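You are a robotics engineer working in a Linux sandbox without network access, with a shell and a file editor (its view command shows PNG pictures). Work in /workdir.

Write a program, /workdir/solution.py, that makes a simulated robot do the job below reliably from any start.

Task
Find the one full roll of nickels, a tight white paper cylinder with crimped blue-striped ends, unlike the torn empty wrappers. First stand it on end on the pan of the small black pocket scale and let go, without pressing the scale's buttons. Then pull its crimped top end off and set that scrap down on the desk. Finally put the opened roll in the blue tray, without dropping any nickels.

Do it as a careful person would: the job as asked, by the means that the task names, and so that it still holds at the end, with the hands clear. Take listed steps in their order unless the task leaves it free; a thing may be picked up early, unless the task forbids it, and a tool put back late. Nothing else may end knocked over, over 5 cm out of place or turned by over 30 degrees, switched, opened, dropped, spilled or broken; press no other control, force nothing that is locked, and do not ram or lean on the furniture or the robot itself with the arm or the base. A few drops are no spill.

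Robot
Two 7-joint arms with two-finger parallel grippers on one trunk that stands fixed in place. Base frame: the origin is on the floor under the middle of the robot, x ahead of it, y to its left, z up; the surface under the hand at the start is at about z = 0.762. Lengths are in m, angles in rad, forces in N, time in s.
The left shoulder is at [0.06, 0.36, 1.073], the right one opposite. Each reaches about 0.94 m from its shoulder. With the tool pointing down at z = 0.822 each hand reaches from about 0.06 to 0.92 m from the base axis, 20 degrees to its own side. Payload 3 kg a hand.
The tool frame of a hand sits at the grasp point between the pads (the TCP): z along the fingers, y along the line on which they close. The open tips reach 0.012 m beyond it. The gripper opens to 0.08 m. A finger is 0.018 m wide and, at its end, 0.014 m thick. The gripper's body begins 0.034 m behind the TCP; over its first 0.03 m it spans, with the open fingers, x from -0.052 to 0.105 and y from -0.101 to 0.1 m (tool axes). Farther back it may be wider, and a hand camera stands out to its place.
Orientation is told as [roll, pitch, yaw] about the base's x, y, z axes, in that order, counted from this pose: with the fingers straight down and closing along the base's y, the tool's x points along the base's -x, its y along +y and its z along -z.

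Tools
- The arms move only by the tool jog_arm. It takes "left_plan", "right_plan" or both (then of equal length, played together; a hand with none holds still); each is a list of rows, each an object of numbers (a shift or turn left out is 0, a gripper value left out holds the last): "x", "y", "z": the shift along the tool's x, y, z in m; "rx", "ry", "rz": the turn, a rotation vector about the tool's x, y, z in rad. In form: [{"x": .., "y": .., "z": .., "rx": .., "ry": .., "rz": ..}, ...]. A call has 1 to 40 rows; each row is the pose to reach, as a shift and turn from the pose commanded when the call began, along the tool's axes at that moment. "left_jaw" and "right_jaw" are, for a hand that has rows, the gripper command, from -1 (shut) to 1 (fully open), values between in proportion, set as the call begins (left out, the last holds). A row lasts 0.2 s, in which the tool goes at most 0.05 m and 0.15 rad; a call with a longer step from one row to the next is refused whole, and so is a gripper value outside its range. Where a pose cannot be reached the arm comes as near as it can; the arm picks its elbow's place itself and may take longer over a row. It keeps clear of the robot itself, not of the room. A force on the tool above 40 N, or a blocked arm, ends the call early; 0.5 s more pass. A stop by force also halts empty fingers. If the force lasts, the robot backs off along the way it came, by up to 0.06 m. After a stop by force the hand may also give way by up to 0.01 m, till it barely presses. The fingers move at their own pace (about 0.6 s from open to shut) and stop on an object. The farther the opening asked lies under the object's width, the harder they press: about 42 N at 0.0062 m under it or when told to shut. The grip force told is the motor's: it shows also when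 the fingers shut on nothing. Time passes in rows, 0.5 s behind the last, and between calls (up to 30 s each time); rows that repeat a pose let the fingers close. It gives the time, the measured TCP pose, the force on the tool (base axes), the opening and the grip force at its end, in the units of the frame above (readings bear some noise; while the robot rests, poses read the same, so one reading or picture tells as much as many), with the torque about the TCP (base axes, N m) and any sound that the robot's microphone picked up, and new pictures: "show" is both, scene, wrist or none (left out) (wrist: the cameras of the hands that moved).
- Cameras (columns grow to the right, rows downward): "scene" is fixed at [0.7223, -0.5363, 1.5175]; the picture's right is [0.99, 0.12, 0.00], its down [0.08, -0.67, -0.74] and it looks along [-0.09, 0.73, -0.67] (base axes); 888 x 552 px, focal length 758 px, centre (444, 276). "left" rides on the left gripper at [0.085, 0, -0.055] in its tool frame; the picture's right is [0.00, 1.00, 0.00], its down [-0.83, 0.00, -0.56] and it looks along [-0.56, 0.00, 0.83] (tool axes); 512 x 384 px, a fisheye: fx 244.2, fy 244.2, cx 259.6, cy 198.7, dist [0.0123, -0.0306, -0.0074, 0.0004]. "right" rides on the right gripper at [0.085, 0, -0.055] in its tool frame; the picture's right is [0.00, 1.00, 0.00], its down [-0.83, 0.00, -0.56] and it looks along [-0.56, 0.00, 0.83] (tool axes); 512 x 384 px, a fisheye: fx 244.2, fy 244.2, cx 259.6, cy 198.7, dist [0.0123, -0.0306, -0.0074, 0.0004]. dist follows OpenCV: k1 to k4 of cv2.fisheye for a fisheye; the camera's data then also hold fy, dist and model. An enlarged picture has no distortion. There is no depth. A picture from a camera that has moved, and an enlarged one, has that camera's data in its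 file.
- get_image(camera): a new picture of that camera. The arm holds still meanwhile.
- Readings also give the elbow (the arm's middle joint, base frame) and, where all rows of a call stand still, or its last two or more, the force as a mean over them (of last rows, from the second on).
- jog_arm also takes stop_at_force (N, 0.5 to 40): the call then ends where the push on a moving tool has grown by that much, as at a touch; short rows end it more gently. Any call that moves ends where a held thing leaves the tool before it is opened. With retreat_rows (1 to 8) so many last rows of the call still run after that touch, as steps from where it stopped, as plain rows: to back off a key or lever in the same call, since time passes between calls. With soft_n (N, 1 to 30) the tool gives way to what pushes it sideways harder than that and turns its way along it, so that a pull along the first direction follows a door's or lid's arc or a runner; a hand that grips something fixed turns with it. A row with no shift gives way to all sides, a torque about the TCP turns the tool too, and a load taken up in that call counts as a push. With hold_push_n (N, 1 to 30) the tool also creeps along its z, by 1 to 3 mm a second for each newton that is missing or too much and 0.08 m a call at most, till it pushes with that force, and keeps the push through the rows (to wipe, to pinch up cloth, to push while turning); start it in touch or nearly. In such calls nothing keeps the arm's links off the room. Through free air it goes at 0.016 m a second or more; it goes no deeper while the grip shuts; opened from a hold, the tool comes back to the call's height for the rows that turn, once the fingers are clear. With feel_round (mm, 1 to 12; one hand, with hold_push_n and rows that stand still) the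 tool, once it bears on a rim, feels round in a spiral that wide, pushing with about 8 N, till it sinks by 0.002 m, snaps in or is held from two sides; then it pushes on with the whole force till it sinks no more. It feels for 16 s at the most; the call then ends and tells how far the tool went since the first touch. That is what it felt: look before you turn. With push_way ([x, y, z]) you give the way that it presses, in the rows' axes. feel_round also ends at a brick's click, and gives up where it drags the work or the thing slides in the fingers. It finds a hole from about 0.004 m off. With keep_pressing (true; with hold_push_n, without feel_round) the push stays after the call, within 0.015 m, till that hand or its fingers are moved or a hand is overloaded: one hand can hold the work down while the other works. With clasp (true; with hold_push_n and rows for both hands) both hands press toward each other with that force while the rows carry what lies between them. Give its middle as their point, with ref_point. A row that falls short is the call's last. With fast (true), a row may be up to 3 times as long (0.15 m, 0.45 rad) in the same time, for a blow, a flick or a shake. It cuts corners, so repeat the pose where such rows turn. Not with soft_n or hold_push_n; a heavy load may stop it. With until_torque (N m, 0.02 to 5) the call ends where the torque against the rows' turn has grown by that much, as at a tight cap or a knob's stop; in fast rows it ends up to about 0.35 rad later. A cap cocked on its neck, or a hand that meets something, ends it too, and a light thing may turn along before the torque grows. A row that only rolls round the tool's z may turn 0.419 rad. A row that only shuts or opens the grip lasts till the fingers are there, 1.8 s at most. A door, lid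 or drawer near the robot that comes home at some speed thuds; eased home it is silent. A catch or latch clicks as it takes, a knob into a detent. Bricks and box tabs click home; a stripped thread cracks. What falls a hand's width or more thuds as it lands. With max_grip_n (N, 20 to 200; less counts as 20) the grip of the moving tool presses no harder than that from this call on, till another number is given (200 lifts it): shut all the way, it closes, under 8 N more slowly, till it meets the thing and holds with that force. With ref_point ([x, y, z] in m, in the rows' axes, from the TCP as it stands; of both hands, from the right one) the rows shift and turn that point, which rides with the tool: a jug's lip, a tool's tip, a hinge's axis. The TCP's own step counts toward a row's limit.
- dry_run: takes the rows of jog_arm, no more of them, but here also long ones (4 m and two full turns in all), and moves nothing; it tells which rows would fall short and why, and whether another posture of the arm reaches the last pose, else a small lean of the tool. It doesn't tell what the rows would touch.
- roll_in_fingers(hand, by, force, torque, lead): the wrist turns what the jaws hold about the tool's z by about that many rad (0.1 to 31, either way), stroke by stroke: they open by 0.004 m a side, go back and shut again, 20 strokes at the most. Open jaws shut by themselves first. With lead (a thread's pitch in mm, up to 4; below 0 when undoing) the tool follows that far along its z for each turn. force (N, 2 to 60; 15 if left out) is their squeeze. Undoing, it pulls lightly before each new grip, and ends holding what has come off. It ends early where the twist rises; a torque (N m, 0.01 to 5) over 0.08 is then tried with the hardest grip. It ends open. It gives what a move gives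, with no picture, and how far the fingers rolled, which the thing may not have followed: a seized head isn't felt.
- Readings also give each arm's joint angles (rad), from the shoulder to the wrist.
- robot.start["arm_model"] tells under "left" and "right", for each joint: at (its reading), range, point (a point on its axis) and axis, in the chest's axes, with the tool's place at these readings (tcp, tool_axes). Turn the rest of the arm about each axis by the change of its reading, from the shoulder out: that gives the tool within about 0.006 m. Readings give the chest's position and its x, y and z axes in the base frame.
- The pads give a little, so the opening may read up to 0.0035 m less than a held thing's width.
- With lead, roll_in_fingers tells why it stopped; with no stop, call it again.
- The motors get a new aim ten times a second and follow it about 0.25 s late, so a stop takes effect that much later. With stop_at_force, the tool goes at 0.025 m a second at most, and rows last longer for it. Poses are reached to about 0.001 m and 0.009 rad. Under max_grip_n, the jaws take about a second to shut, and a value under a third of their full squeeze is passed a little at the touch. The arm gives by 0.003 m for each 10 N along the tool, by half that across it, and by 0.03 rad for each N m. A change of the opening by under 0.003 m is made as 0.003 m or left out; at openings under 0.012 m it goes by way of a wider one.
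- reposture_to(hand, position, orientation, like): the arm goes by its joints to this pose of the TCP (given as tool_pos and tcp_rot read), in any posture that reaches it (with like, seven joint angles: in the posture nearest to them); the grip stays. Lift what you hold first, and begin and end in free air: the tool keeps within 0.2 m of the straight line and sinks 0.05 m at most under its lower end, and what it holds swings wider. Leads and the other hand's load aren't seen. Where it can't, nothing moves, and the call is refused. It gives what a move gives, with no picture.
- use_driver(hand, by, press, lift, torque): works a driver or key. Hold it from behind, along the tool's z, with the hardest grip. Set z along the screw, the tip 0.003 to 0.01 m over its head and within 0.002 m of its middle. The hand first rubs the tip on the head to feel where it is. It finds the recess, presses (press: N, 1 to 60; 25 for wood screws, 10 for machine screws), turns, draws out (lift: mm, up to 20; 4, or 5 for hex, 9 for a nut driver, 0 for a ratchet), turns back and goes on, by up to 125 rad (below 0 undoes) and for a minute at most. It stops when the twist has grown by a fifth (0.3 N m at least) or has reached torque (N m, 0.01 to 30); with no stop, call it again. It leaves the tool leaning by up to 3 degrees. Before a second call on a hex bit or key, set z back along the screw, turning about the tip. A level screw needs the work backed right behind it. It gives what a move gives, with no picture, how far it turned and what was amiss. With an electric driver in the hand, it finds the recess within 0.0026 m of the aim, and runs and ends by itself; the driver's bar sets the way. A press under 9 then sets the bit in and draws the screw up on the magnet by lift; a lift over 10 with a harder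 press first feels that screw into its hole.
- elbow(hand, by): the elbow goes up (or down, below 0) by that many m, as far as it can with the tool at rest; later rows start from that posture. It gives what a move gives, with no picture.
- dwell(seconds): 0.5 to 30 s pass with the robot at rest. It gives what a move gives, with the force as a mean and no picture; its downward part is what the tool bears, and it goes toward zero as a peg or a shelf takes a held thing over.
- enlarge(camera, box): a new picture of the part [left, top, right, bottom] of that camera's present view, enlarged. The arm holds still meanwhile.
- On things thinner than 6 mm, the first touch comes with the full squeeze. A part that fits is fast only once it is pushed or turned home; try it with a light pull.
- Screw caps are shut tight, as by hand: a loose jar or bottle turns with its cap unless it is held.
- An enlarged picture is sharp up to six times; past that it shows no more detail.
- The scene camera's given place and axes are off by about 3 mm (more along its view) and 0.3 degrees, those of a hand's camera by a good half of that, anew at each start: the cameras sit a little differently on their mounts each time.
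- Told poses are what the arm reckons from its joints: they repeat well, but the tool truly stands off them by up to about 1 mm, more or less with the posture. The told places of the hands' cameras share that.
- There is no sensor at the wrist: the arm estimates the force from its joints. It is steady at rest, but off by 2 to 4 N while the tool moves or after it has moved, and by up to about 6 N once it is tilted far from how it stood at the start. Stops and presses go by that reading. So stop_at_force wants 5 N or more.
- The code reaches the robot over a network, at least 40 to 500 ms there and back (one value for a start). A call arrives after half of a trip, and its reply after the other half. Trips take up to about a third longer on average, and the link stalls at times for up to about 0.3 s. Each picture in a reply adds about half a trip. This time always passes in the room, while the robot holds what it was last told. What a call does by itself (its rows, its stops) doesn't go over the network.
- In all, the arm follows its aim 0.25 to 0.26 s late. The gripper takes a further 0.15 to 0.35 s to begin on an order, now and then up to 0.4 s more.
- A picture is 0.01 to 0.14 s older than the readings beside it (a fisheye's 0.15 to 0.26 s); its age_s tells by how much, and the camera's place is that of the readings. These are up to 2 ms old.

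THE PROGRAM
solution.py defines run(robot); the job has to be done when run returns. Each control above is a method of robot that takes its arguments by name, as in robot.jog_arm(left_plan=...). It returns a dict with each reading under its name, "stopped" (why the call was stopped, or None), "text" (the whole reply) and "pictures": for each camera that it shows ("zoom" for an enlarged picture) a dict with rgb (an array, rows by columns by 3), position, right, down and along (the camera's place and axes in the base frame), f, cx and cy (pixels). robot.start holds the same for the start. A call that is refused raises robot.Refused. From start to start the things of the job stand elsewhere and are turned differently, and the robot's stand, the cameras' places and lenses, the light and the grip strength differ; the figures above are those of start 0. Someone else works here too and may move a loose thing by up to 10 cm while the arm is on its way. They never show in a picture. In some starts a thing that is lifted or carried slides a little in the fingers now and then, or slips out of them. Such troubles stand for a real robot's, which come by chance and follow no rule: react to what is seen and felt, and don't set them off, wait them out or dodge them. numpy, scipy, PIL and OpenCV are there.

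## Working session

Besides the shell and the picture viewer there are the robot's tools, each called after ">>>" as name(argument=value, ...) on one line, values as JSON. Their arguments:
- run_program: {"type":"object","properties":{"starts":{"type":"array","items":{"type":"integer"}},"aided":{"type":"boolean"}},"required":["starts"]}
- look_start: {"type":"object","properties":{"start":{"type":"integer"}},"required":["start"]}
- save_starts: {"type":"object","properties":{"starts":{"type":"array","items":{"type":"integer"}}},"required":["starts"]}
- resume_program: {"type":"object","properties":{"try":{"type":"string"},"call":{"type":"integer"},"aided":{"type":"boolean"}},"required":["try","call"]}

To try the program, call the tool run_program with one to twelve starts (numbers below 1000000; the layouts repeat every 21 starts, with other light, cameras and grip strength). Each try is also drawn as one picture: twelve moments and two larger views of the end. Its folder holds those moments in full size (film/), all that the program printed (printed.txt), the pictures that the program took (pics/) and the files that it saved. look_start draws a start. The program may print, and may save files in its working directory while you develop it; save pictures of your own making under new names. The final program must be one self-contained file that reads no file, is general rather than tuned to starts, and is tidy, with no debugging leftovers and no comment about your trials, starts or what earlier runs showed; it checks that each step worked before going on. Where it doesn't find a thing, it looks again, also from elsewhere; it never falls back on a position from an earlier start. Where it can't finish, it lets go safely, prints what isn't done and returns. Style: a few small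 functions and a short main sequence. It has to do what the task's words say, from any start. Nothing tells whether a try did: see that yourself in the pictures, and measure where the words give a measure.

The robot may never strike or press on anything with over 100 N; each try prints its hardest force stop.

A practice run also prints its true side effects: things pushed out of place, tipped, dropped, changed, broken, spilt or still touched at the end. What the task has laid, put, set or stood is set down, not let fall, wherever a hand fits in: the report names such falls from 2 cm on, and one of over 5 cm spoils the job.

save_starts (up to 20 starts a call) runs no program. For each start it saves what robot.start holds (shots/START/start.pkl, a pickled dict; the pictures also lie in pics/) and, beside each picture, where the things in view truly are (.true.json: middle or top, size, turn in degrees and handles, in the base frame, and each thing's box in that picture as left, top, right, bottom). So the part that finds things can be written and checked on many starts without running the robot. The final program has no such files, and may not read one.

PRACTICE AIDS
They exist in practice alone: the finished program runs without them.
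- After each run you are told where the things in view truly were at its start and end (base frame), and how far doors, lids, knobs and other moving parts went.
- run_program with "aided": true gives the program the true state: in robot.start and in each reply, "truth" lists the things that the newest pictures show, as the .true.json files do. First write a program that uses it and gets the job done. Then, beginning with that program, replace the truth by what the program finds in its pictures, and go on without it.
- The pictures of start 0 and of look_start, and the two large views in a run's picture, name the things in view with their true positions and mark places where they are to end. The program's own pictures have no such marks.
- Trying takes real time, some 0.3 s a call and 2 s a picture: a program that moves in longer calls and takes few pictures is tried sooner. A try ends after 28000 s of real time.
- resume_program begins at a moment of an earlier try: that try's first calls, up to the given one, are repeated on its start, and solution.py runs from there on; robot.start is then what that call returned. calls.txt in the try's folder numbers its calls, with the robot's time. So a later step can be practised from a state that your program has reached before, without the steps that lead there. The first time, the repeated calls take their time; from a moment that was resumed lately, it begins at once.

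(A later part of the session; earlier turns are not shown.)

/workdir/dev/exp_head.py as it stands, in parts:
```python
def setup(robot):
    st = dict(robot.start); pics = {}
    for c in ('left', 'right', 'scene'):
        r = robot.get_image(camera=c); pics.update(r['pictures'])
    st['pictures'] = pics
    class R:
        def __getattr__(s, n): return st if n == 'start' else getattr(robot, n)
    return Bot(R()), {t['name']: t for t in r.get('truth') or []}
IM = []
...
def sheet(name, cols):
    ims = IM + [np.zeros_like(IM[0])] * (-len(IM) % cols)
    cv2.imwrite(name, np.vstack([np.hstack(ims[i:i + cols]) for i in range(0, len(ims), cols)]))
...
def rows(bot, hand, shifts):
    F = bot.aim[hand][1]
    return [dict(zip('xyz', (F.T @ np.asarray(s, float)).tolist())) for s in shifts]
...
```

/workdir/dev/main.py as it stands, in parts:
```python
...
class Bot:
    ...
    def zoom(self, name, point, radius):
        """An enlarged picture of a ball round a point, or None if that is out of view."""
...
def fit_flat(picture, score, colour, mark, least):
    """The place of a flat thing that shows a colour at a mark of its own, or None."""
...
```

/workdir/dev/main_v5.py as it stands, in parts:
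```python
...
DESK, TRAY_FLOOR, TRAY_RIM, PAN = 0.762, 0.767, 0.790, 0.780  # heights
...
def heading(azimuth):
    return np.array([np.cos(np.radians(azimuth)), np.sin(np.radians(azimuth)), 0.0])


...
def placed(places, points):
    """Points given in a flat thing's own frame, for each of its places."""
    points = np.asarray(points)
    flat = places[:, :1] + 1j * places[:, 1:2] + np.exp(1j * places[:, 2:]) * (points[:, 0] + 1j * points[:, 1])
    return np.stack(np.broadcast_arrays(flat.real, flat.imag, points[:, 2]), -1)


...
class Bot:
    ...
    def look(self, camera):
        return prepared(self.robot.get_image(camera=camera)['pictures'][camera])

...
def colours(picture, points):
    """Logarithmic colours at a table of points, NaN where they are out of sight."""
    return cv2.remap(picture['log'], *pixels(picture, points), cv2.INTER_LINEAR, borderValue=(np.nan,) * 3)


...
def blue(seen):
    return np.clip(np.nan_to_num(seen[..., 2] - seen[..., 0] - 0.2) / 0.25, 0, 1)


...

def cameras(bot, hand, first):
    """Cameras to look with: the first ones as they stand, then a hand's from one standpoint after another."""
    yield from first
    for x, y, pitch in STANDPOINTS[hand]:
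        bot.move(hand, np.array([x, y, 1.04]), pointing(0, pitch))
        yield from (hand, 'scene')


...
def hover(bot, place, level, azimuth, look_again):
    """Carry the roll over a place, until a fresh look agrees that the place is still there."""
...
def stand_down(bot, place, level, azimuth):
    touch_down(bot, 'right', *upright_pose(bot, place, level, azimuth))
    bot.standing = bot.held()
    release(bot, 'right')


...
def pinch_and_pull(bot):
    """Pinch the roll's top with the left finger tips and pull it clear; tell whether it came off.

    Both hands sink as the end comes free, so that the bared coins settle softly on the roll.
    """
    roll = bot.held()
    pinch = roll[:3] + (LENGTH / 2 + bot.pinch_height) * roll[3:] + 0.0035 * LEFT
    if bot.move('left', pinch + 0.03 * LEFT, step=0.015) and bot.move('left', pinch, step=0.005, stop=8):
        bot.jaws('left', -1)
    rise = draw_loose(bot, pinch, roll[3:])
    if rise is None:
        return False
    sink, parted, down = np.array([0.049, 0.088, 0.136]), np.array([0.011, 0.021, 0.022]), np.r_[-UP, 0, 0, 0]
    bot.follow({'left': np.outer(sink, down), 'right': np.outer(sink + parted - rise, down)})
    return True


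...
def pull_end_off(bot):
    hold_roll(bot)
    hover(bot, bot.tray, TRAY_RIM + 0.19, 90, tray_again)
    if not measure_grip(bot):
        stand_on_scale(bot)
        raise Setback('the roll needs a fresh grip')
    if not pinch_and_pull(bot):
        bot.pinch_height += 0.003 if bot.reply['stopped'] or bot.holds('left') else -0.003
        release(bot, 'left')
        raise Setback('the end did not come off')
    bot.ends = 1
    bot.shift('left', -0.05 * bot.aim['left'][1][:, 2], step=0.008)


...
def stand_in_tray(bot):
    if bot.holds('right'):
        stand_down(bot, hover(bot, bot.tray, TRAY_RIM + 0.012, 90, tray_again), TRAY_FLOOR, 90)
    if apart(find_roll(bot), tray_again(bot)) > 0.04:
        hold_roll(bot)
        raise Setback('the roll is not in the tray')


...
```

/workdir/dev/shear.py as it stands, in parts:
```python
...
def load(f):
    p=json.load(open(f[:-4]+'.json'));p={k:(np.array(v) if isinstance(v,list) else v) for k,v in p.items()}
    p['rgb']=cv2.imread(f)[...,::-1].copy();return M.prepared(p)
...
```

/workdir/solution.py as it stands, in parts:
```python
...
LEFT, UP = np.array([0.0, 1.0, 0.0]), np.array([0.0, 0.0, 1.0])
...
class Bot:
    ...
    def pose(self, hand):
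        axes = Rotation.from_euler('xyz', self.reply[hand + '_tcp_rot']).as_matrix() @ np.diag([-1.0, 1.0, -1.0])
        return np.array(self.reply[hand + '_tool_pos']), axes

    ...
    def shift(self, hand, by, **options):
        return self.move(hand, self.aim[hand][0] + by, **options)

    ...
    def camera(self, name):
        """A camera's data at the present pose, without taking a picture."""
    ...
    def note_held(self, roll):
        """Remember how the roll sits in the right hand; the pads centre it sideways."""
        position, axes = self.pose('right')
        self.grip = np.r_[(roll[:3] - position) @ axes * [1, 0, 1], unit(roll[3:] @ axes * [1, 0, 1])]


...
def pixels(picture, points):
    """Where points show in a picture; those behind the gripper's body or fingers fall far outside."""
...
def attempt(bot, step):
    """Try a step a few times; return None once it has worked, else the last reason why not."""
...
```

View /workdir/runs/058_start161989/steps.png

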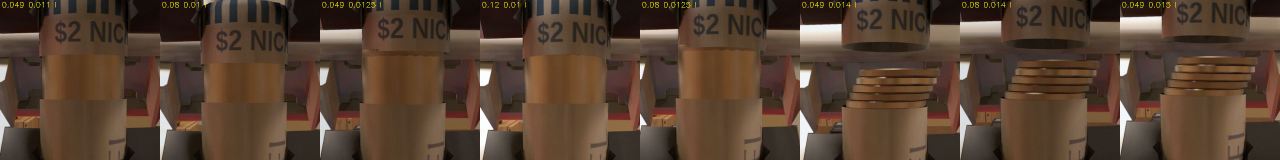

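```bash
cd /workdir && cat > dev/exp_film2.py <<'EOF'

def run(robot):
    import time
    bot, T = setup(robot)
    top = bot.pose('left')[0] - 0.024 * UP - 0.0035 * LEFT
    cam = bot.camera('left'); u, v = np.ravel(pixels(cam, top[None])); box = [int(u - 42), int(v - 46), int(u + 42), int(v + 38)]
    bot.shift('left', (START - 0.011) * UP, step=0.001)
    r = robot.jog_arm(left_plan=rows(bot, 'left', [(END - START) * UP]))
    time.sleep(WAIT)
    R = [robot.enlarge(camera='left', box=box) for _ in range(7)]
    for q in R:
        p = q['pictures']['zoom']
        im = cv2.resize(p['rgb'], (160, 160), interpolation=cv2.INTER_AREA)[::-1, ::-1, ::-1].copy()
        cv2.putText(im, f"{END} {WAIT} {p.get('age_s')}", (3, 14), 0, 0.45, (0, 255, 255), 1); IM.append(im)
    sheet('steps.png', 7)
START, END, WAIT = 0.013, 0.0157, 0.0
EOF
cat dev/main_v5.py dev/exp_head.py dev/exp_film2.py > solution.py
```

```text
(no output)
```

>>> resume_program(try="runs/036_start161989", call=47, aided=true)

```text
start 161989: the program ran to its end; ended at 60 s after 12 calls; force stops 0; side effects: roll is still touched; roll/cap is still touched; picture: runs/059_start161989/film.png
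truly, at the start (base frame, m): nickel roll middle [0.873, -0.057, 0.803], turned -90.0 degrees; scale pan top [0.75, 0.17, 0.78], turned -90.0 degrees; coin tray middle [0.547, -0.036, 0.776], turned -70.0 degrees; scale power button middle [0.678, 0.198, 0.775], slid to -0.0 (shut 0.0, open 0.002); scale tare button middle [0.678, 0.142, 0.775], slid to -0.0 (shut 0.0, open 0.002); focus ring middle [0.788, 0.34, 0.896], turned to 0.0 degrees (shut 0.0, open 180.0); pocket scale middle [0.73, 0.17, 0.767], turned -90.0 degrees; scale pan middle [0.75, 0.17, 0.779], slid to 0.0 (shut 0.0, open 0.003); microscope power button middle [0.742, 0.285, 0.777], slid to -0.0 (shut 0.0, open 0.002); coin microscope middle [0.8, 0.34, 0.896], turned -90.0 degrees; nickel middle [0.648, -0.251, 0.763], turned -90.0 degrees; nickel middle [0.65, -0.31, 0.763], turned -80.0 degrees; coin case lid middle [0.569, 0.485, 0.785], turned to -0.0 degrees (shut 0.0, open 105.0); nickel middle [0.602, 0.469, 0.773], turned -70.0 degrees; nickel middle [0.651, -0.187, 0.763], turned -10.0 degrees; nickel middle [0.65, -0.377, 0.763], turned -100.0 degrees
truly, at the end (base frame, m): nickel roll middle [0.545, -0.043, 1.021], turned -20.0 degrees; scale pan top [0.75, 0.17, 0.78], turned -90.0 degrees; coin tray middle [0.547, -0.036, 0.776], turned -70.0 degrees; crimped wrapper end middle [0.544, -0.043, 1.07], turned -20.0 degrees; nickel middle [0.644, -0.086, 0.763], turned -15.0 degrees; nickel middle [0.646, -0.11, 0.763], turned -20.0 degrees; nickel middle [0.648, -0.136, 0.763], turned -12.0 degrees; nickel middle [0.649, -0.163, 0.763], turned -5.0 degrees; nickel middle [0.651, -0.187, 0.763], turned -10.0 degrees; scale tare button middle [0.678, 0.142, 0.775], slid to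 -0.0 (shut 0.0, open 0.002); nickel middle [0.648, -0.251, 0.763], turned -90.0 degrees; scale power button middle [0.678, 0.198, 0.775], slid to -0.0 (shut 0.0, open 0.002); pocket scale middle [0.73, 0.17, 0.767], turned -90.0 degrees; scale pan middle [0.75, 0.17, 0.779], slid to 0.0 (shut 0.0, open 0.003); nickel middle [0.65, -0.31, 0.763], turned -80.0 degrees; large loupe lens middle [0.734, -0.287, 0.771], turned to -145.0 degrees (shut 0.0, open -170.0)
truly, parts that move: scale power button slides from 0 (shut) to 2 (open) mm: -0 at the start, -0 to -0 on the way, -0 at the end; scale tare button slides from 0 (shut) to 2 (open) mm: -0 at the start, -0 to -0 on the way, -0 at the end; focus ring turns from 0 (shut) to 180 (open) degrees: 0 at the start, 0 to 0 on the way, 0 at the end; scale pan slides from 0 (shut) to 3 (open) mm: 0 at the start, 0 to 0 on the way, 0 at the end; microscope power button slides from 0 (shut) to 2 (open) mm: -0 at the start, -0 to -0 on the way, -0 at the end; coin case lid turns from 0 (shut) to 105 (open) degrees: -0 at the start, -0 to -0 on the way, -0 at the end; large loupe lens turns from 0 (shut) to -170 (open) degrees: -145 at the start, -145 to -145 on the way, -145 at the end
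```

View /workdir/runs/059_start161989/steps.png

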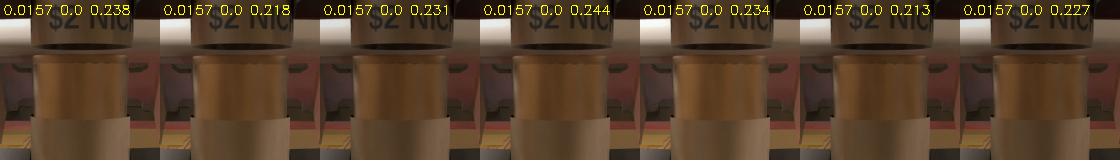

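```bash
cd /workdir && sed -i "s/^START, END, WAIT = .*/START, END, WAIT = 0.013, 0.0164, 0.0/" dev/exp_film2.py && cat dev/main_v5.py dev/exp_head.py dev/exp_film2.py > solution.py
```

```text
(no output)
```

>>> resume_program(try="runs/036_start161989", call=47, aided=true)

```text
start 161989: the program ran to its end; ended at 60 s after 12 calls; force stops 0; side effects: roll is still touched; roll/cap is still touched; picture: runs/060_start161989/film.png
truly, at the start (base frame, m): nickel roll middle [0.873, -0.057, 0.803], turned -90.0 degrees; scale pan top [0.75, 0.17, 0.78], turned -90.0 degrees; coin tray middle [0.547, -0.036, 0.776], turned -70.0 degrees; scale power button middle [0.678, 0.198, 0.775], slid to -0.0 (shut 0.0, open 0.002); scale tare button middle [0.678, 0.142, 0.775], slid to -0.0 (shut 0.0, open 0.002); focus ring middle [0.788, 0.34, 0.896], turned to 0.0 degrees (shut 0.0, open 180.0); pocket scale middle [0.73, 0.17, 0.767], turned -90.0 degrees; scale pan middle [0.75, 0.17, 0.779], slid to 0.0 (shut 0.0, open 0.003); microscope power button middle [0.742, 0.285, 0.777], slid to -0.0 (shut 0.0, open 0.002); coin microscope middle [0.8, 0.34, 0.896], turned -90.0 degrees; nickel middle [0.648, -0.251, 0.763], turned -90.0 degrees; nickel middle [0.65, -0.31, 0.763], turned -80.0 degrees; coin case lid middle [0.569, 0.485, 0.785], turned to -0.0 degrees (shut 0.0, open 105.0); nickel middle [0.602, 0.469, 0.773], turned -70.0 degrees; nickel middle [0.651, -0.187, 0.763], turned -10.0 degrees; nickel middle [0.65, -0.377, 0.763], turned -100.0 degrees
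truly, at the end (base frame, m): nickel roll middle [0.545, -0.043, 1.021], turned -20.0 degrees; scale pan top [0.75, 0.17, 0.78], turned -90.0 degrees; coin tray middle [0.547, -0.036, 0.776], turned -70.0 degrees; crimped wrapper end middle [0.544, -0.043, 1.071], turned -20.0 degrees; nickel middle [0.644, -0.086, 0.763], turned -15.0 degrees; nickel middle [0.646, -0.11, 0.763], turned -20.0 degrees; nickel middle [0.648, -0.136, 0.763], turned -12.0 degrees; nickel middle [0.649, -0.163, 0.763], turned -5.0 degrees; nickel middle [0.651, -0.187, 0.763], turned -10.0 degrees; scale tare button middle [0.678, 0.142, 0.775], slid to -0.0 (shut 0.0, open 0.002); nickel middle [0.648, -0.251, 0.763], turned -90.0 degrees; scale power button middle [0.678, 0.198, 0.775], slid to -0.0 (shut 0.0, open 0.002); pocket scale middle [0.73, 0.17, 0.767], turned -90.0 degrees; scale pan middle [0.75, 0.17, 0.779], slid to 0.0 (shut 0.0, open 0.003); nickel middle [0.65, -0.31, 0.763], turned -80.0 degrees; large loupe lens middle [0.734, -0.287, 0.771], turned to -145.0 degrees (shut 0.0, open -170.0)
truly, parts that move: scale power button slides from 0 (shut) to 2 (open) mm: -0 at the start, -0 to -0 on the way, -0 at the end; scale tare button slides from 0 (shut) to 2 (open) mm: -0 at the start, -0 to -0 on the way, -0 at the end; focus ring turns from 0 (shut) to 180 (open) degrees: 0 at the start, 0 to 0 on the way, 0 at the end; scale pan slides from 0 (shut) to 3 (open) mm: 0 at the start, 0 to 0 on the way, 0 at the end; microscope power button slides from 0 (shut) to 2 (open) mm: -0 at the start, -0 to -0 on the way, -0 at the end; coin case lid turns from 0 (shut) to 105 (open) degrees: -0 at the start, -0 to -0 on the way, -0 at the end; large loupe lens turns from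 0 (shut) to -170 (open) degrees: -145 at the start, -145 to -145 on the way, -145 at the end
```

View /workdir/runs/060_start161989/steps.png

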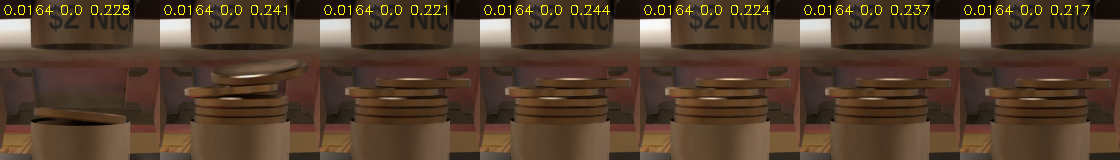

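```bash
cd /workdir && ls runs/060_start161989/pics | tail -16 | tr '\n' ' '; tail -9 runs/060_start161989/calls.txt | tr '\n' ';'; python3 -c "
import cv2,glob,numpy as np
Z=sorted(glob.glob('runs/060*/pics/*zoom.png'))[-7:]
cv2.imwrite('/tmp/s.png',np.hstack([cv2.resize(np.uint8(np.clip(cv2.imread(f)*1.7,0,255)),(380,380),interpolation=cv2.INTER_AREA)[::-1,::-1] for f in Z[:3]]))"
```

```text
061_scene.json 061_scene.png 064_zoom.json 064_zoom.png 065_zoom.json 065_zoom.png 066_zoom.json 066_zoom.png 067_zoom.json 067_zoom.png 068_zoom.json 068_zoom.png 069_zoom.json 069_zoom.png 070_zoom.json 070_zoom.png 51 58.3 s jog_arm;52 59.0 s jog_arm;53 59.1 s enlarge;54 59.2 s enlarge;55 59.3 s enlarge;56 59.4 s enlarge;57 59.4 s enlarge;58 59.5 s enlarge;59 59.6 s enlarge;
```

View /tmp/s.png

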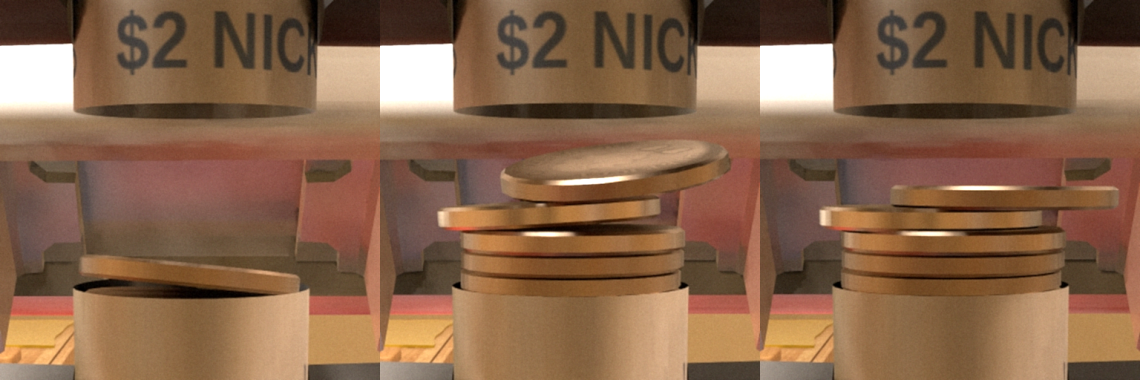

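```bash
cd /workdir && sed -i "s/^START, END, WAIT = .*/START, END, WAIT = 0.013, 0.0164, 0.025/" dev/exp_film2.py && cat dev/main_v5.py dev/exp_head.py dev/exp_film2.py > solution.py
```

```text
(no output)
```

>>> resume_program(try="runs/036_start161989", call=47, aided=true)

```text
start 161989: the program ran to its end; ended at 60 s after 12 calls; force stops 0; side effects: roll is still touched; roll/cap is still touched; picture: runs/061_start161989/film.png
truly, at the start (base frame, m): nickel roll middle [0.873, -0.057, 0.803], turned -90.0 degrees; scale pan top [0.75, 0.17, 0.78], turned -90.0 degrees; coin tray middle [0.547, -0.036, 0.776], turned -70.0 degrees; scale power button middle [0.678, 0.198, 0.775], slid to -0.0 (shut 0.0, open 0.002); scale tare button middle [0.678, 0.142, 0.775], slid to -0.0 (shut 0.0, open 0.002); focus ring middle [0.788, 0.34, 0.896], turned to 0.0 degrees (shut 0.0, open 180.0); pocket scale middle [0.73, 0.17, 0.767], turned -90.0 degrees; scale pan middle [0.75, 0.17, 0.779], slid to 0.0 (shut 0.0, open 0.003); microscope power button middle [0.742, 0.285, 0.777], slid to -0.0 (shut 0.0, open 0.002); coin microscope middle [0.8, 0.34, 0.896], turned -90.0 degrees; nickel middle [0.648, -0.251, 0.763], turned -90.0 degrees; nickel middle [0.65, -0.31, 0.763], turned -80.0 degrees; coin case lid middle [0.569, 0.485, 0.785], turned to -0.0 degrees (shut 0.0, open 105.0); nickel middle [0.602, 0.469, 0.773], turned -70.0 degrees; nickel middle [0.651, -0.187, 0.763], turned -10.0 degrees; nickel middle [0.65, -0.377, 0.763], turned -100.0 degrees
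truly, at the end (base frame, m): nickel roll middle [0.545, -0.043, 1.021], turned -20.0 degrees; scale pan top [0.75, 0.17, 0.78], turned -90.0 degrees; coin tray middle [0.547, -0.036, 0.776], turned -70.0 degrees; crimped wrapper end middle [0.544, -0.043, 1.071], turned -20.0 degrees; nickel middle [0.644, -0.086, 0.763], turned -15.0 degrees; nickel middle [0.646, -0.11, 0.763], turned -20.0 degrees; nickel middle [0.648, -0.136, 0.763], turned -12.0 degrees; nickel middle [0.649, -0.163, 0.763], turned -5.0 degrees; nickel middle [0.651, -0.187, 0.763], turned -10.0 degrees; scale tare button middle [0.678, 0.142, 0.775], slid to -0.0 (shut 0.0, open 0.002); nickel middle [0.648, -0.251, 0.763], turned -90.0 degrees; scale power button middle [0.678, 0.198, 0.775], slid to -0.0 (shut 0.0, open 0.002); pocket scale middle [0.73, 0.17, 0.767], turned -90.0 degrees; scale pan middle [0.75, 0.17, 0.779], slid to 0.0 (shut 0.0, open 0.003); nickel middle [0.65, -0.31, 0.763], turned -80.0 degrees; large loupe lens middle [0.734, -0.287, 0.771], turned to -145.0 degrees (shut 0.0, open -170.0)
truly, parts that move: scale power button slides from 0 (shut) to 2 (open) mm: -0 at the start, -0 to -0 on the way, -0 at the end; scale tare button slides from 0 (shut) to 2 (open) mm: -0 at the start, -0 to -0 on the way, -0 at the end; focus ring turns from 0 (shut) to 180 (open) degrees: 0 at the start, 0 to 0 on the way, 0 at the end; scale pan slides from 0 (shut) to 3 (open) mm: 0 at the start, 0 to 0 on the way, 0 at the end; microscope power button slides from 0 (shut) to 2 (open) mm: -0 at the start, -0 to -0 on the way, -0 at the end; coin case lid turns from 0 (shut) to 105 (open) degrees: -0 at the start, -0 to -0 on the way, -0 at the end; large loupe lens turns from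 0 (shut) to -170 (open) degrees: -145 at the start, -145 to -145 on the way, -145 at the end
```

View /workdir/runs/061_start161989/steps.png

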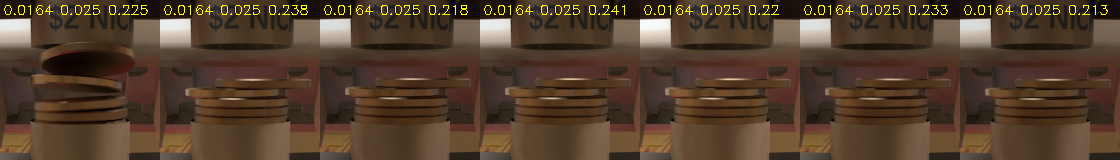

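```bash
cd /workdir && sed -i "s/^START, END, WAIT = .*/START, END, WAIT = 0.013, 0.01605, 0.0/" dev/exp_film2.py && cat dev/main_v5.py dev/exp_head.py dev/exp_film2.py > solution.py
```

```text
(no output)
```

>>> resume_program(try="runs/036_start161989", call=47, aided=true)

```text
start 161989: the program ran to its end; ended at 60 s after 12 calls; force stops 0; side effects: roll is still touched; roll/cap is still touched; picture: runs/062_start161989/film.png
truly, at the start (base frame, m): nickel roll middle [0.873, -0.057, 0.803], turned -90.0 degrees; scale pan top [0.75, 0.17, 0.78], turned -90.0 degrees; coin tray middle [0.547, -0.036, 0.776], turned -70.0 degrees; scale power button middle [0.678, 0.198, 0.775], slid to -0.0 (shut 0.0, open 0.002); scale tare button middle [0.678, 0.142, 0.775], slid to -0.0 (shut 0.0, open 0.002); focus ring middle [0.788, 0.34, 0.896], turned to 0.0 degrees (shut 0.0, open 180.0); pocket scale middle [0.73, 0.17, 0.767], turned -90.0 degrees; scale pan middle [0.75, 0.17, 0.779], slid to 0.0 (shut 0.0, open 0.003); microscope power button middle [0.742, 0.285, 0.777], slid to -0.0 (shut 0.0, open 0.002); coin microscope middle [0.8, 0.34, 0.896], turned -90.0 degrees; nickel middle [0.648, -0.251, 0.763], turned -90.0 degrees; nickel middle [0.65, -0.31, 0.763], turned -80.0 degrees; coin case lid middle [0.569, 0.485, 0.785], turned to -0.0 degrees (shut 0.0, open 105.0); nickel middle [0.602, 0.469, 0.773], turned -70.0 degrees; nickel middle [0.651, -0.187, 0.763], turned -10.0 degrees; nickel middle [0.65, -0.377, 0.763], turned -100.0 degrees
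truly, at the end (base frame, m): nickel roll middle [0.545, -0.043, 1.021], turned -20.0 degrees; scale pan top [0.75, 0.17, 0.78], turned -90.0 degrees; coin tray middle [0.547, -0.036, 0.776], turned -70.0 degrees; crimped wrapper end middle [0.544, -0.043, 1.07], turned -20.0 degrees; nickel middle [0.644, -0.086, 0.763], turned -15.0 degrees; nickel middle [0.646, -0.11, 0.763], turned -20.0 degrees; nickel middle [0.648, -0.136, 0.763], turned -12.0 degrees; nickel middle [0.649, -0.163, 0.763], turned -5.0 degrees; nickel middle [0.651, -0.187, 0.763], turned -10.0 degrees; scale tare button middle [0.678, 0.142, 0.775], slid to -0.0 (shut 0.0, open 0.002); nickel middle [0.648, -0.251, 0.763], turned -90.0 degrees; scale power button middle [0.678, 0.198, 0.775], slid to -0.0 (shut 0.0, open 0.002); pocket scale middle [0.73, 0.17, 0.767], turned -90.0 degrees; scale pan middle [0.75, 0.17, 0.779], slid to 0.0 (shut 0.0, open 0.003); nickel middle [0.65, -0.31, 0.763], turned -80.0 degrees; large loupe lens middle [0.734, -0.287, 0.771], turned to -145.0 degrees (shut 0.0, open -170.0)
truly, parts that move: scale power button slides from 0 (shut) to 2 (open) mm: -0 at the start, -0 to -0 on the way, -0 at the end; scale tare button slides from 0 (shut) to 2 (open) mm: -0 at the start, -0 to -0 on the way, -0 at the end; focus ring turns from 0 (shut) to 180 (open) degrees: 0 at the start, 0 to 0 on the way, 0 at the end; scale pan slides from 0 (shut) to 3 (open) mm: 0 at the start, 0 to 0 on the way, 0 at the end; microscope power button slides from 0 (shut) to 2 (open) mm: -0 at the start, -0 to -0 on the way, -0 at the end; coin case lid turns from 0 (shut) to 105 (open) degrees: -0 at the start, -0 to -0 on the way, -0 at the end; large loupe lens turns from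 0 (shut) to -170 (open) degrees: -145 at the start, -145 to -145 on the way, -145 at the end
```

View /workdir/runs/062_start161989/steps.png

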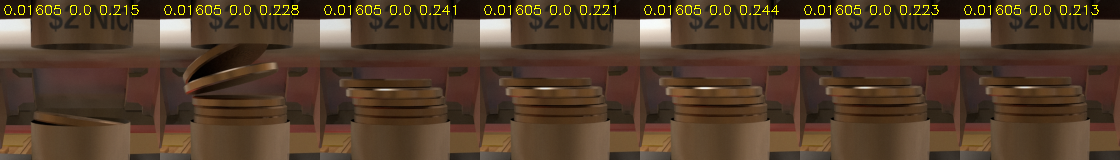

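```bash
cd /workdir && for n in $(ls runs | cut -c1-3 | uniq); do d=$(ls -d runs/${n}_* | head -1); c=$(ls -d runs/${n}_* | wc -l); s=$(grep -c -E "0\.049|0\.088" $d/solution.py); th=$(grep -l -E "thud|heard to fall" runs/${n}_*/printed.txt | wc -l); echo -n "$n:n$c,sink$s,thud$th  "; done; echo; for n in 009 010; do d=$(ls -d runs/${n}_* | head -1); grep -n -i -B1 -A8 "def pull" $d/solution.py | cut -c1-170 | head -40; done
```

```text
003:n1,sink0,thud0  004:n1,sink0,thud0  005:n1,sink0,thud0  006:n1,sink0,thud0  007:n1,sink0,thud0  008:n1,sink0,thud1  009:n6,sink0,thud0  010:n8,sink0,thud0  011:n1,sink0,thud0  012:n1,sink0,thud0  013:n1,sink0,thud0  014:n1,sink0,thud0  015:n1,sink0,thud0  016:n2,sink0,thud1  017:n1,sink0,thud0  018:n1,sink0,thud0  019:n1,sink0,thud0  020:n1,sink0,thud0  021:n1,sink0,thud0  022:n1,sink0,thud0  023:n1,sink1,thud0  024:n1,sink1,thud0  025:n6,sink1,thud0  026:n10,sink1,thud0  027:n6,sink1,thud0  028:n2,sink1,thud0  029:n3,sink1,thud0  030:n3,sink1,thud0  031:n11,sink1,thud0  032:n10,sink1,thud0  033:n1,sink0,thud0  034:n1,sink0,thud0  035:n1,sink1,thud0  036:n11,sink1,thud0  037:n10,sink1,thud2  038:n1,sink1,thud0  039:n1,sink1,thud1  040:n1,sink1,thud1  041:n1,sink1,thud1  042:n1,sink1,thud0  043:n1,sink1,thud0  044:n1,sink1,thud1  045:n1,sink0,thud0  046:n1,sink0,thud0  047:n1,sink0,thud0  048:n8,sink1,thud0  049:n2,sink1,thud0  050:n2,sink1,thud0  051:n12,sink1,thud0  052:n3,sink1,thud3  053:n4,sink1,thud1  054:n6,sink1,thud0  055:n8,sink2,thud0  056:n1,sink1,thud0  057:n1,sink1,thud0  058:n1,sink2,thud0  059:n1,sink1,thud0  060:n1,sink1,thud0  061:n1,sink1,thud0  062:n1,sink1,thud0  
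```

```bash
cd /workdir && python3 - <<'EOF'
import pickle,glob,numpy as np
for d in sorted(glob.glob('runs/05[345]*')):
    b,a,t,h=pickle.load(open(d+'/log.pkl','rb'))
    r=[x for x in t if x['name']=='nickel roll'][0]
    print(d[5:], 'lean xy deg',np.degrees(h[3:5]).round(1),'tilt',r.get('tilt'),'rot',a['right_tcp_rot'],'free top',round((r['foot_top_z'][1]-a['right_tool_pos'][2])*1000),'F',b['left_wrist_force'],b['right_wrist_force'])
EOF
```

```text
053_start161989 lean xy deg [-0.1 -0.7] tilt 0 rot [-0.002, -0.878, 1.57] free top 32 F [-1.1, 0.8, -2.3] [1.7, 1.1, -2.1]
053_start352484 lean xy deg [-0.1 -0.4] tilt 0 rot [-0.006, -0.874, 1.581] free top 29 F [0.5, -0.4, -1.1] [1.7, -1.4, -2.1]
053_start812833 lean xy deg [ 0.1 -0.7] tilt 0 rot [0.001, -0.866, 1.571] free top 30 F [0.4, 0.7, 3.3] [1.1, 0.2, -2.6]
053_start861304 lean xy deg [-0.1 -1.3] tilt 0 rot [-0.004, -0.871, 1.578] free top 30 F [-1.9, 1.0, 0.0] [-0.7, 2.2, -0.2]
054_start161989 lean xy deg [ 0.  -1.9] tilt 2 rot [-0.002, -0.907, 1.571] free top 31 F [-0.6, 1.4, -2.9] [-1.9, -0.4, -0.3]
054_start293678 lean xy deg [ 0.2 -1.8] tilt 0 rot [0.004, -0.871, 1.571] free top 28 F [1.4, 4.6, -0.3] [-3.6, -0.1, 2.8]
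054_start352484 lean xy deg [-0.1 -0.6] tilt 0 rot [-0.005, -0.867, 1.572] free top 30 F [0.8, -1.4, -0.1] [1.0, 0.9, -0.9]
054_start400314 lean xy deg [ 0.  -0.6] tilt 0 rot [0.0, -0.872, 1.572] free top 29 F [0.4, 0.3, 1.4] [-0.6, -1.9, -1.4]
054_start812833 lean xy deg [ 0.2 -1.5] tilt 0 rot [0.004, -0.875, 1.565] free top 31 F [0.4, 0.6, 1.2] [1.3, 1.3, -3.1]
054_start861304 lean xy deg [ 0.2 -1.4] tilt 1 rot [0.005, -0.874, 1.569] free top 29 F [-2.1, 0.5, 3.6] [0.3, 1.3, -3.4]
055_start161989 lean xy deg [0.1 0.4] tilt 0 rot [0.002, -0.862, 1.569] free top 32 F [-1.5, 0.8, -2.4] [1.4, 1.1, -2.2]
055_start293678 lean xy deg [-0.  -0.9] tilt 0 rot [-0.003, -0.873, 1.574] free top 29 F [-0.3, 1.5, 2.2] [-0.2, 0.6, 0.4]
055_start352484 lean xy deg [ 0.2 -1.9] tilt 0 rot [0.004, -0.866, 1.571] free top 30 F [0.2, -1.2, -0.1] [1.2, -0.6, -2.7]
055_start400314 lean xy deg [ 0.3 -1.5] tilt 0 rot [0.007, -0.869, 1.566] free top 28 F [0.8, -0.2, 1.1] [0.2, -1.4, -1.3]
055_start440158 lean xy deg [ 0.3 -0.6] tilt 1 rot [0.005, -0.857, 1.571] free top 30 F [0.9, 1.1, -0.5] [-0.9, 1.3, -4.7]
055_start577971 lean xy deg [-0.2 -0.8] tilt 0 rot [-0.009, -0.868, 1.579] free top 27 F [-1.2, 0.2, 2.1] [-0.5, -1.7, -0.7]
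055_start812833 lean xy deg [ 0.1 -0.4] tilt 0 rot [0.002, -0.874, 1.569] free top 29 F [1.2, -0.5, 2.2] [1.3, 0.6, -2.7]
055_start861304 lean xy deg [ 0.4 -1.8] tilt 1 rot [0.012, -0.869, 1.564] free top 30 F [-1.9, 1.5, 2.0] [-2.0, 1.3, -2.6]
```

```bash
cd /workdir && cp dev/main_v5.py dev/main_v7.py && python3 - <<'EOF'
f='dev/main_v7.py';s=open(f).read()
s=s.replace('''def cameras(bot, hand, first):''','''def bare_floor(picture, tray):
    """The tray's middle or, if something lies there, a clear place beside it."""
    places = tray + np.array([0 * UP] + [0.026 * heading(azimuth) for azimuth in range(180, 361, 45)])
    foot = [radius * heading(azimuth) + TRAY_FLOOR * UP for radius in (0.007, 0.014) for azimuth in range(0, 360, 30)]
    clear = blue(colours(picture, placed(places, foot))).mean(1)
    return places[np.argmax(clear > clear.max() - 0.04)]


def cameras(bot, hand, first):''')
s=s.replace('''        stand_down(bot, hover(bot, bot.tray, TRAY_RIM + 0.012, 90, tray_again), TRAY_FLOOR, 90)
''','''        tray = hover(bot, bot.tray, TRAY_RIM + 0.012, 90, tray_again)
        stand_down(bot, bare_floor(bot.look('left'), tray), TRAY_FLOOR, 90)
''')
s=s.replace("np.array([0.049, 0.088, 0.136]), np.array([0.011, 0.021, 0.022])","np.array([0.036, 0.062, 0.097]), np.array([0.011, 0.021, 0.022])")
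s=s.replace("TRAY_RIM + 0.19, 90","TRAY_RIM + 0.15, 90")
open(f,'w').write(s)
EOF
diff dev/main_v5.py dev/main_v7.py | grep -c '^>' ; tail -22 runs/037_start352484/calls.txt | head -0; awk 'NR>=44 && NR<=72' runs/037_start352484/calls.txt | tr '\n' ';'; echo; ls runs/037_start812833/pics | grep -v json | tail -14 | tr '\n' ' '; awk 'NR>=56' runs/037_start812833/calls.txt | tr '\n' ';'
```

```text
12
44 60.3 s jog_arm;45 62.6 s jog_arm;46 65.0 s jog_arm;47 68.3 s jog_arm;48 69.8 s jog_arm;49 72.0 s jog_arm;50 76.6 s jog_arm;51 76.9 s get_image;52 81.4 s jog_arm;53 83.0 s jog_arm;54 84.1 s jog_arm;55 87.7 s jog_arm;56 90.1 s jog_arm;57 92.1 s jog_arm;58 93.7 s jog_arm;59 94.0 s get_image;60 95.3 s jog_arm;61 95.6 s enlarge;62 97.4 s jog_arm;63 97.7 s get_image;64 99.5 s jog_arm;65 101.1 s jog_arm;66 102.7 s jog_arm;67 104.2 s jog_arm;68 106.0 s jog_arm;69 107.2 s jog_arm;70 107.5 s enlarge;71 108.7 s jog_arm;72 109.0 s get_image;
037_zoom.png 040_zoom.png 044_zoom.png 047_zoom.png 049_left.png 052_zoom.png 053_zoom.png 065_left.png 075_left.png 077_zoom.png 080_left.png 087_zoom.png 088_left.png 091_left.png 56 87.1 s jog_arm;57 89.4 s jog_arm;58 91.2 s jog_arm;59 92.5 s jog_arm;60 92.7 s get_image;61 94.0 s jog_arm;62 94.2 s enlarge;63 96.0 s jog_arm;64 96.3 s get_image;65 98.0 s jog_arm;66 100.9 s jog_arm;67 103.2 s jog_arm;68 105.1 s jog_arm;69 106.7 s jog_arm;70 106.9 s enlarge;71 107.4 s get_image;72 112.1 s jog_arm;73 112.3 s get_image;
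```

```bash
cd /workdir && cat > dev/floor.py <<'EOF'
import sys,glob,json,cv2,numpy as np,re
sys.path.insert(0,'/workdir/dev')
import main_v7 as M
from shear import load
ims=[]
for d in sorted(f for a in sys.argv[1:] for f in glob.glob(f'/workdir/runs/{a}*')):
    L=[f for f in sorted(glob.glob(d+'/pics/*_left.png'))]
    P=[load(f) for f in L]
    P=[p for p in P if abs(p['along'][0])<0.05 and p['along'][1]<-0.7 and 0.965<p['position'][2]<0.99]
    if not P: print(d,'none');continue
    p=P[0];t=M.fit_flat(p,M.tray_score,M.blue,(0,0),0.62)
    if t is None: print(d,'no tray');continue
    places=t+np.array([0*M.UP]+[0.026*M.heading(a) for a in range(180,361,45)])
    foot=[r*M.heading(a)+M.TRAY_FLOOR*M.UP for r in (0.007,0.014) for a in range(0,360,30)]
    c=M.blue(M.colours(p,M.placed(places,foot))).mean(1);b=M.bare_floor(p,t)
    print(d[-10:],c.round(2),(b-t)[:2].round(3))
    im=p['rgb'][...,::-1].copy()
    for u,v in zip(*[x.ravel() for x in M.pixels(p,M.placed(b[None],foot))]): im[int(v),int(u)]=(0,255,255)
    u,v=[int(x[0]) for x in M.pixels(p,np.r_[t[:2],0.775][None])]
    ims.append(cv2.resize(im[max(v-55,0):v+55,u-75:u+75],(225,165))[::-1,::-1])
ims=ims[-10:];ims+=[np.zeros_like(ims[0])]*(-len(ims)%5)
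cv2.imwrite('/tmp/s.png',np.vstack([np.hstack(ims[i:i+5]) for i in range(0,len(ims),5)]))
EOF
python3 dev/floor.py 036 037
```

```text
tart161989 [1. 1. 1. 1. 1. 1.] [0. 0.]
tart203438 [1.   1.   1.   0.99 1.   1.  ] [0. 0.]
tart293678 [1.   1.   1.   0.96 1.   1.  ] [0. 0.]
tart400314 [1.   0.95 1.   0.87 1.   1.  ] [0. 0.]
tart484441 [1.   1.   1.   0.99 1.   1.  ] [0. 0.]
tart498223 [1.   1.   1.   0.96 1.   1.  ] [0. 0.]
tart576749 [1.   1.   1.   0.93 1.   1.  ] [0. 0.]
tart688374 [1.   1.   1.   0.93 1.   1.  ] [0. 0.]
tart740188 [1.   1.   1.   0.95 1.   1.  ] [0. 0.]
tart776876 [1. 1. 1. 1. 1. 1.] [0. 0.]
tart800289 [1. 1. 1. 1. 1. 1.] [0. 0.]
tart140914 [1. 1. 1. 1. 1. 1.] [0. 0.]
tart153408 [1.   1.   1.   0.99 1.   1.  ] [0. 0.]
tart305819 [1. 1. 1. 1. 1. 1.] [0. 0.]
tart317433 [1. 1. 1. 1. 1. 1.] [0. 0.]
tart324102 [1. 1. 1. 1. 1. 1.] [0. 0.]
tart352484 [0.34 1.   1.   0.95 0.94 0.87] [-0.026  0.   ]
tart644307 [1.   1.   1.   0.92 1.   1.  ] [0. 0.]
tart783455 [1.   1.   1.   0.94 1.   1.  ] [0. 0.]
tart812833 [1.   0.36 0.74 0.99 1.   1.  ] [0. 0.]
tart861304 [1.   1.   1.   0.89 1.   1.  ] [0. 0.]
```

View /tmp/s.png

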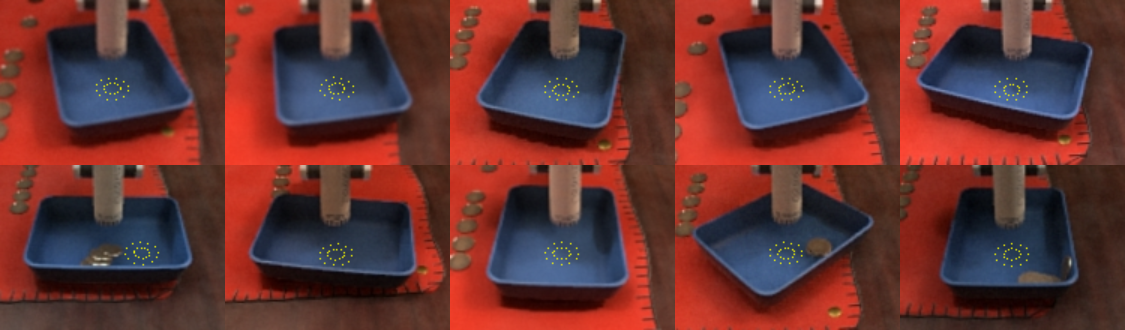

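```bash
cd /workdir && cat > dev/exp_floor.py <<'EOF'

def run(robot):
    bot, T = setup(robot)
    bot.note_held(np.r_[T['nickel roll']['centre'], UP]); bot.ends = 1
    bot.tray = np.array([0.55, 0.029, 0.0])
    print(attempt(bot, stand_in_tray), bot.heard)
EOF
cat dev/main_v7.py dev/exp_head.py dev/exp_floor.py > solution.py
```

```text
(no output)
```

>>> resume_program(try="runs/037_start352484", call=59, aided=true)

```text
start 352484: the program ran to its end; ended at 111 s after 15 calls; force stops 0; side effects: none; picture: runs/063_start352484/film.png
truly, at the start (base frame, m): nickel roll middle [0.873, -0.007, 0.803], turned -90.0 degrees; scale pan top [0.75, 0.22, 0.78], turned -90.0 degrees; coin tray middle [0.55, 0.029, 0.776], turned 180.0 degrees; nickel middle [0.648, -0.201, 0.763], turned -90.0 degrees; nickel middle [0.65, -0.26, 0.763], turned -80.0 degrees; small loupe lens middle [0.713, -0.278, 0.771], turned to -0.0 degrees (shut 0.0, open -170.0); nickel middle [0.651, -0.137, 0.763], turned -10.0 degrees; nickel middle [0.65, -0.327, 0.763], turned -100.0 degrees; folding loupe middle [0.72, -0.269, 0.771], turned -90.0 degrees; large loupe lens middle [0.734, -0.237, 0.771], turned to -145.0 degrees (shut 0.0, open -170.0); nickel middle [0.649, -0.113, 0.763], turned -5.0 degrees; nickel middle [0.649, -0.35, 0.763], turned -75.0 degrees; nickel middle [0.649, -0.373, 0.763], turned -85.0 degrees; nickel middle [0.648, -0.086, 0.763], turned -12.0 degrees; nickel middle [0.646, -0.06, 0.763], turned -20.0 degrees; nickel middle [0.644, -0.036, 0.763], turned -15.0 degrees
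truly, at the end (base frame, m): nickel roll middle [0.523, 0.036, 0.807], turned -28.0 degrees; scale pan top [0.75, 0.22, 0.78], turned -90.0 degrees; coin tray middle [0.55, 0.029, 0.776], turned 180.0 degrees; nickel middle [0.644, -0.036, 0.763], turned -15.0 degrees; nickel middle [0.646, -0.06, 0.763], turned -20.0 degrees; nickel middle [0.648, -0.086, 0.763], turned -12.0 degrees; crimped wrapper end middle [0.501, 0.204, 0.767], turned -28.0 degrees; nickel middle [0.649, -0.113, 0.763], turned -5.0 degrees; nickel middle [0.651, -0.137, 0.763], turned -10.0 degrees; scale tare button middle [0.678, 0.192, 0.775], slid to -0.0 (shut 0.0, open 0.002); scale power button middle [0.678, 0.248, 0.775], slid to -0.0 (shut 0.0, open 0.002); nickel middle [0.648, -0.201, 0.763], turned -90.0 degrees; pocket scale middle [0.73, 0.22, 0.767], turned -90.0 degrees; scale pan middle [0.75, 0.22, 0.779], slid to 0.0 (shut 0.0, open 0.003); nickel middle [0.65, -0.26, 0.763], turned -80.0 degrees; microscope power button middle [0.742, 0.335, 0.777], slid to -0.0 (shut 0.0, open 0.002)
truly, parts that move: small loupe lens turns from 0 (shut) to -170 (open) degrees: -0 at the start, -0 to -0 on the way, -0 at the end; large loupe lens turns from 0 (shut) to -170 (open) degrees: -145 at the start, -145 to -145 on the way, -145 at the end; scale power button slides from 0 (shut) to 2 (open) mm: -0 at the start, -0 to -0 on the way, -0 at the end; focus ring turns from 0 (shut) to 180 (open) degrees: 0 at the start, 0 to 0 on the way, 0 at the end; scale tare button slides from 0 (shut) to 2 (open) mm: -0 at the start, -0 to -0 on the way, -0 at the end; coin case lid turns from 0 (shut) to 105 (open) degrees: -0 at the start, -0 to -0 on the way, -0 at the end; scale pan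 slides from 0 (shut) to 3 (open) mm: 0 at the start, 0 to 2.9 on the way, 0 at the end; microscope power button slides from 0 (shut) to 2 (open) mm: -0 at the start, -0 to -0 on the way, -0 at the end
None
```

```bash
cd /workdir && cp dev/main_v7.py solution.py && cat > dev/fresh.py <<'EOF'
import sys,glob,random
used={int(f.split('start')[-1]) for f in glob.glob('/workdir/runs/*_start*')}
a,n=int(sys.argv[1]),int(sys.argv[2]);out=[]
for k in range(a,a+n):
    while True:
        s=random.randrange(1000,47000)*21+k%21
        if s not in used: out.append(s);break
print(out)
EOF
python3 dev/fresh.py 0 12; python3 dev/fresh.py 12 12
```

```text
[592746, 452845, 873476, 597306, 299884, 624587, 39927, 593194, 52151, 27561, 500482, 925985]
[212910, 637699, 855176, 616113, 354727, 652571, 697953, 476950, 508304, 138558, 834268, 112163]
```

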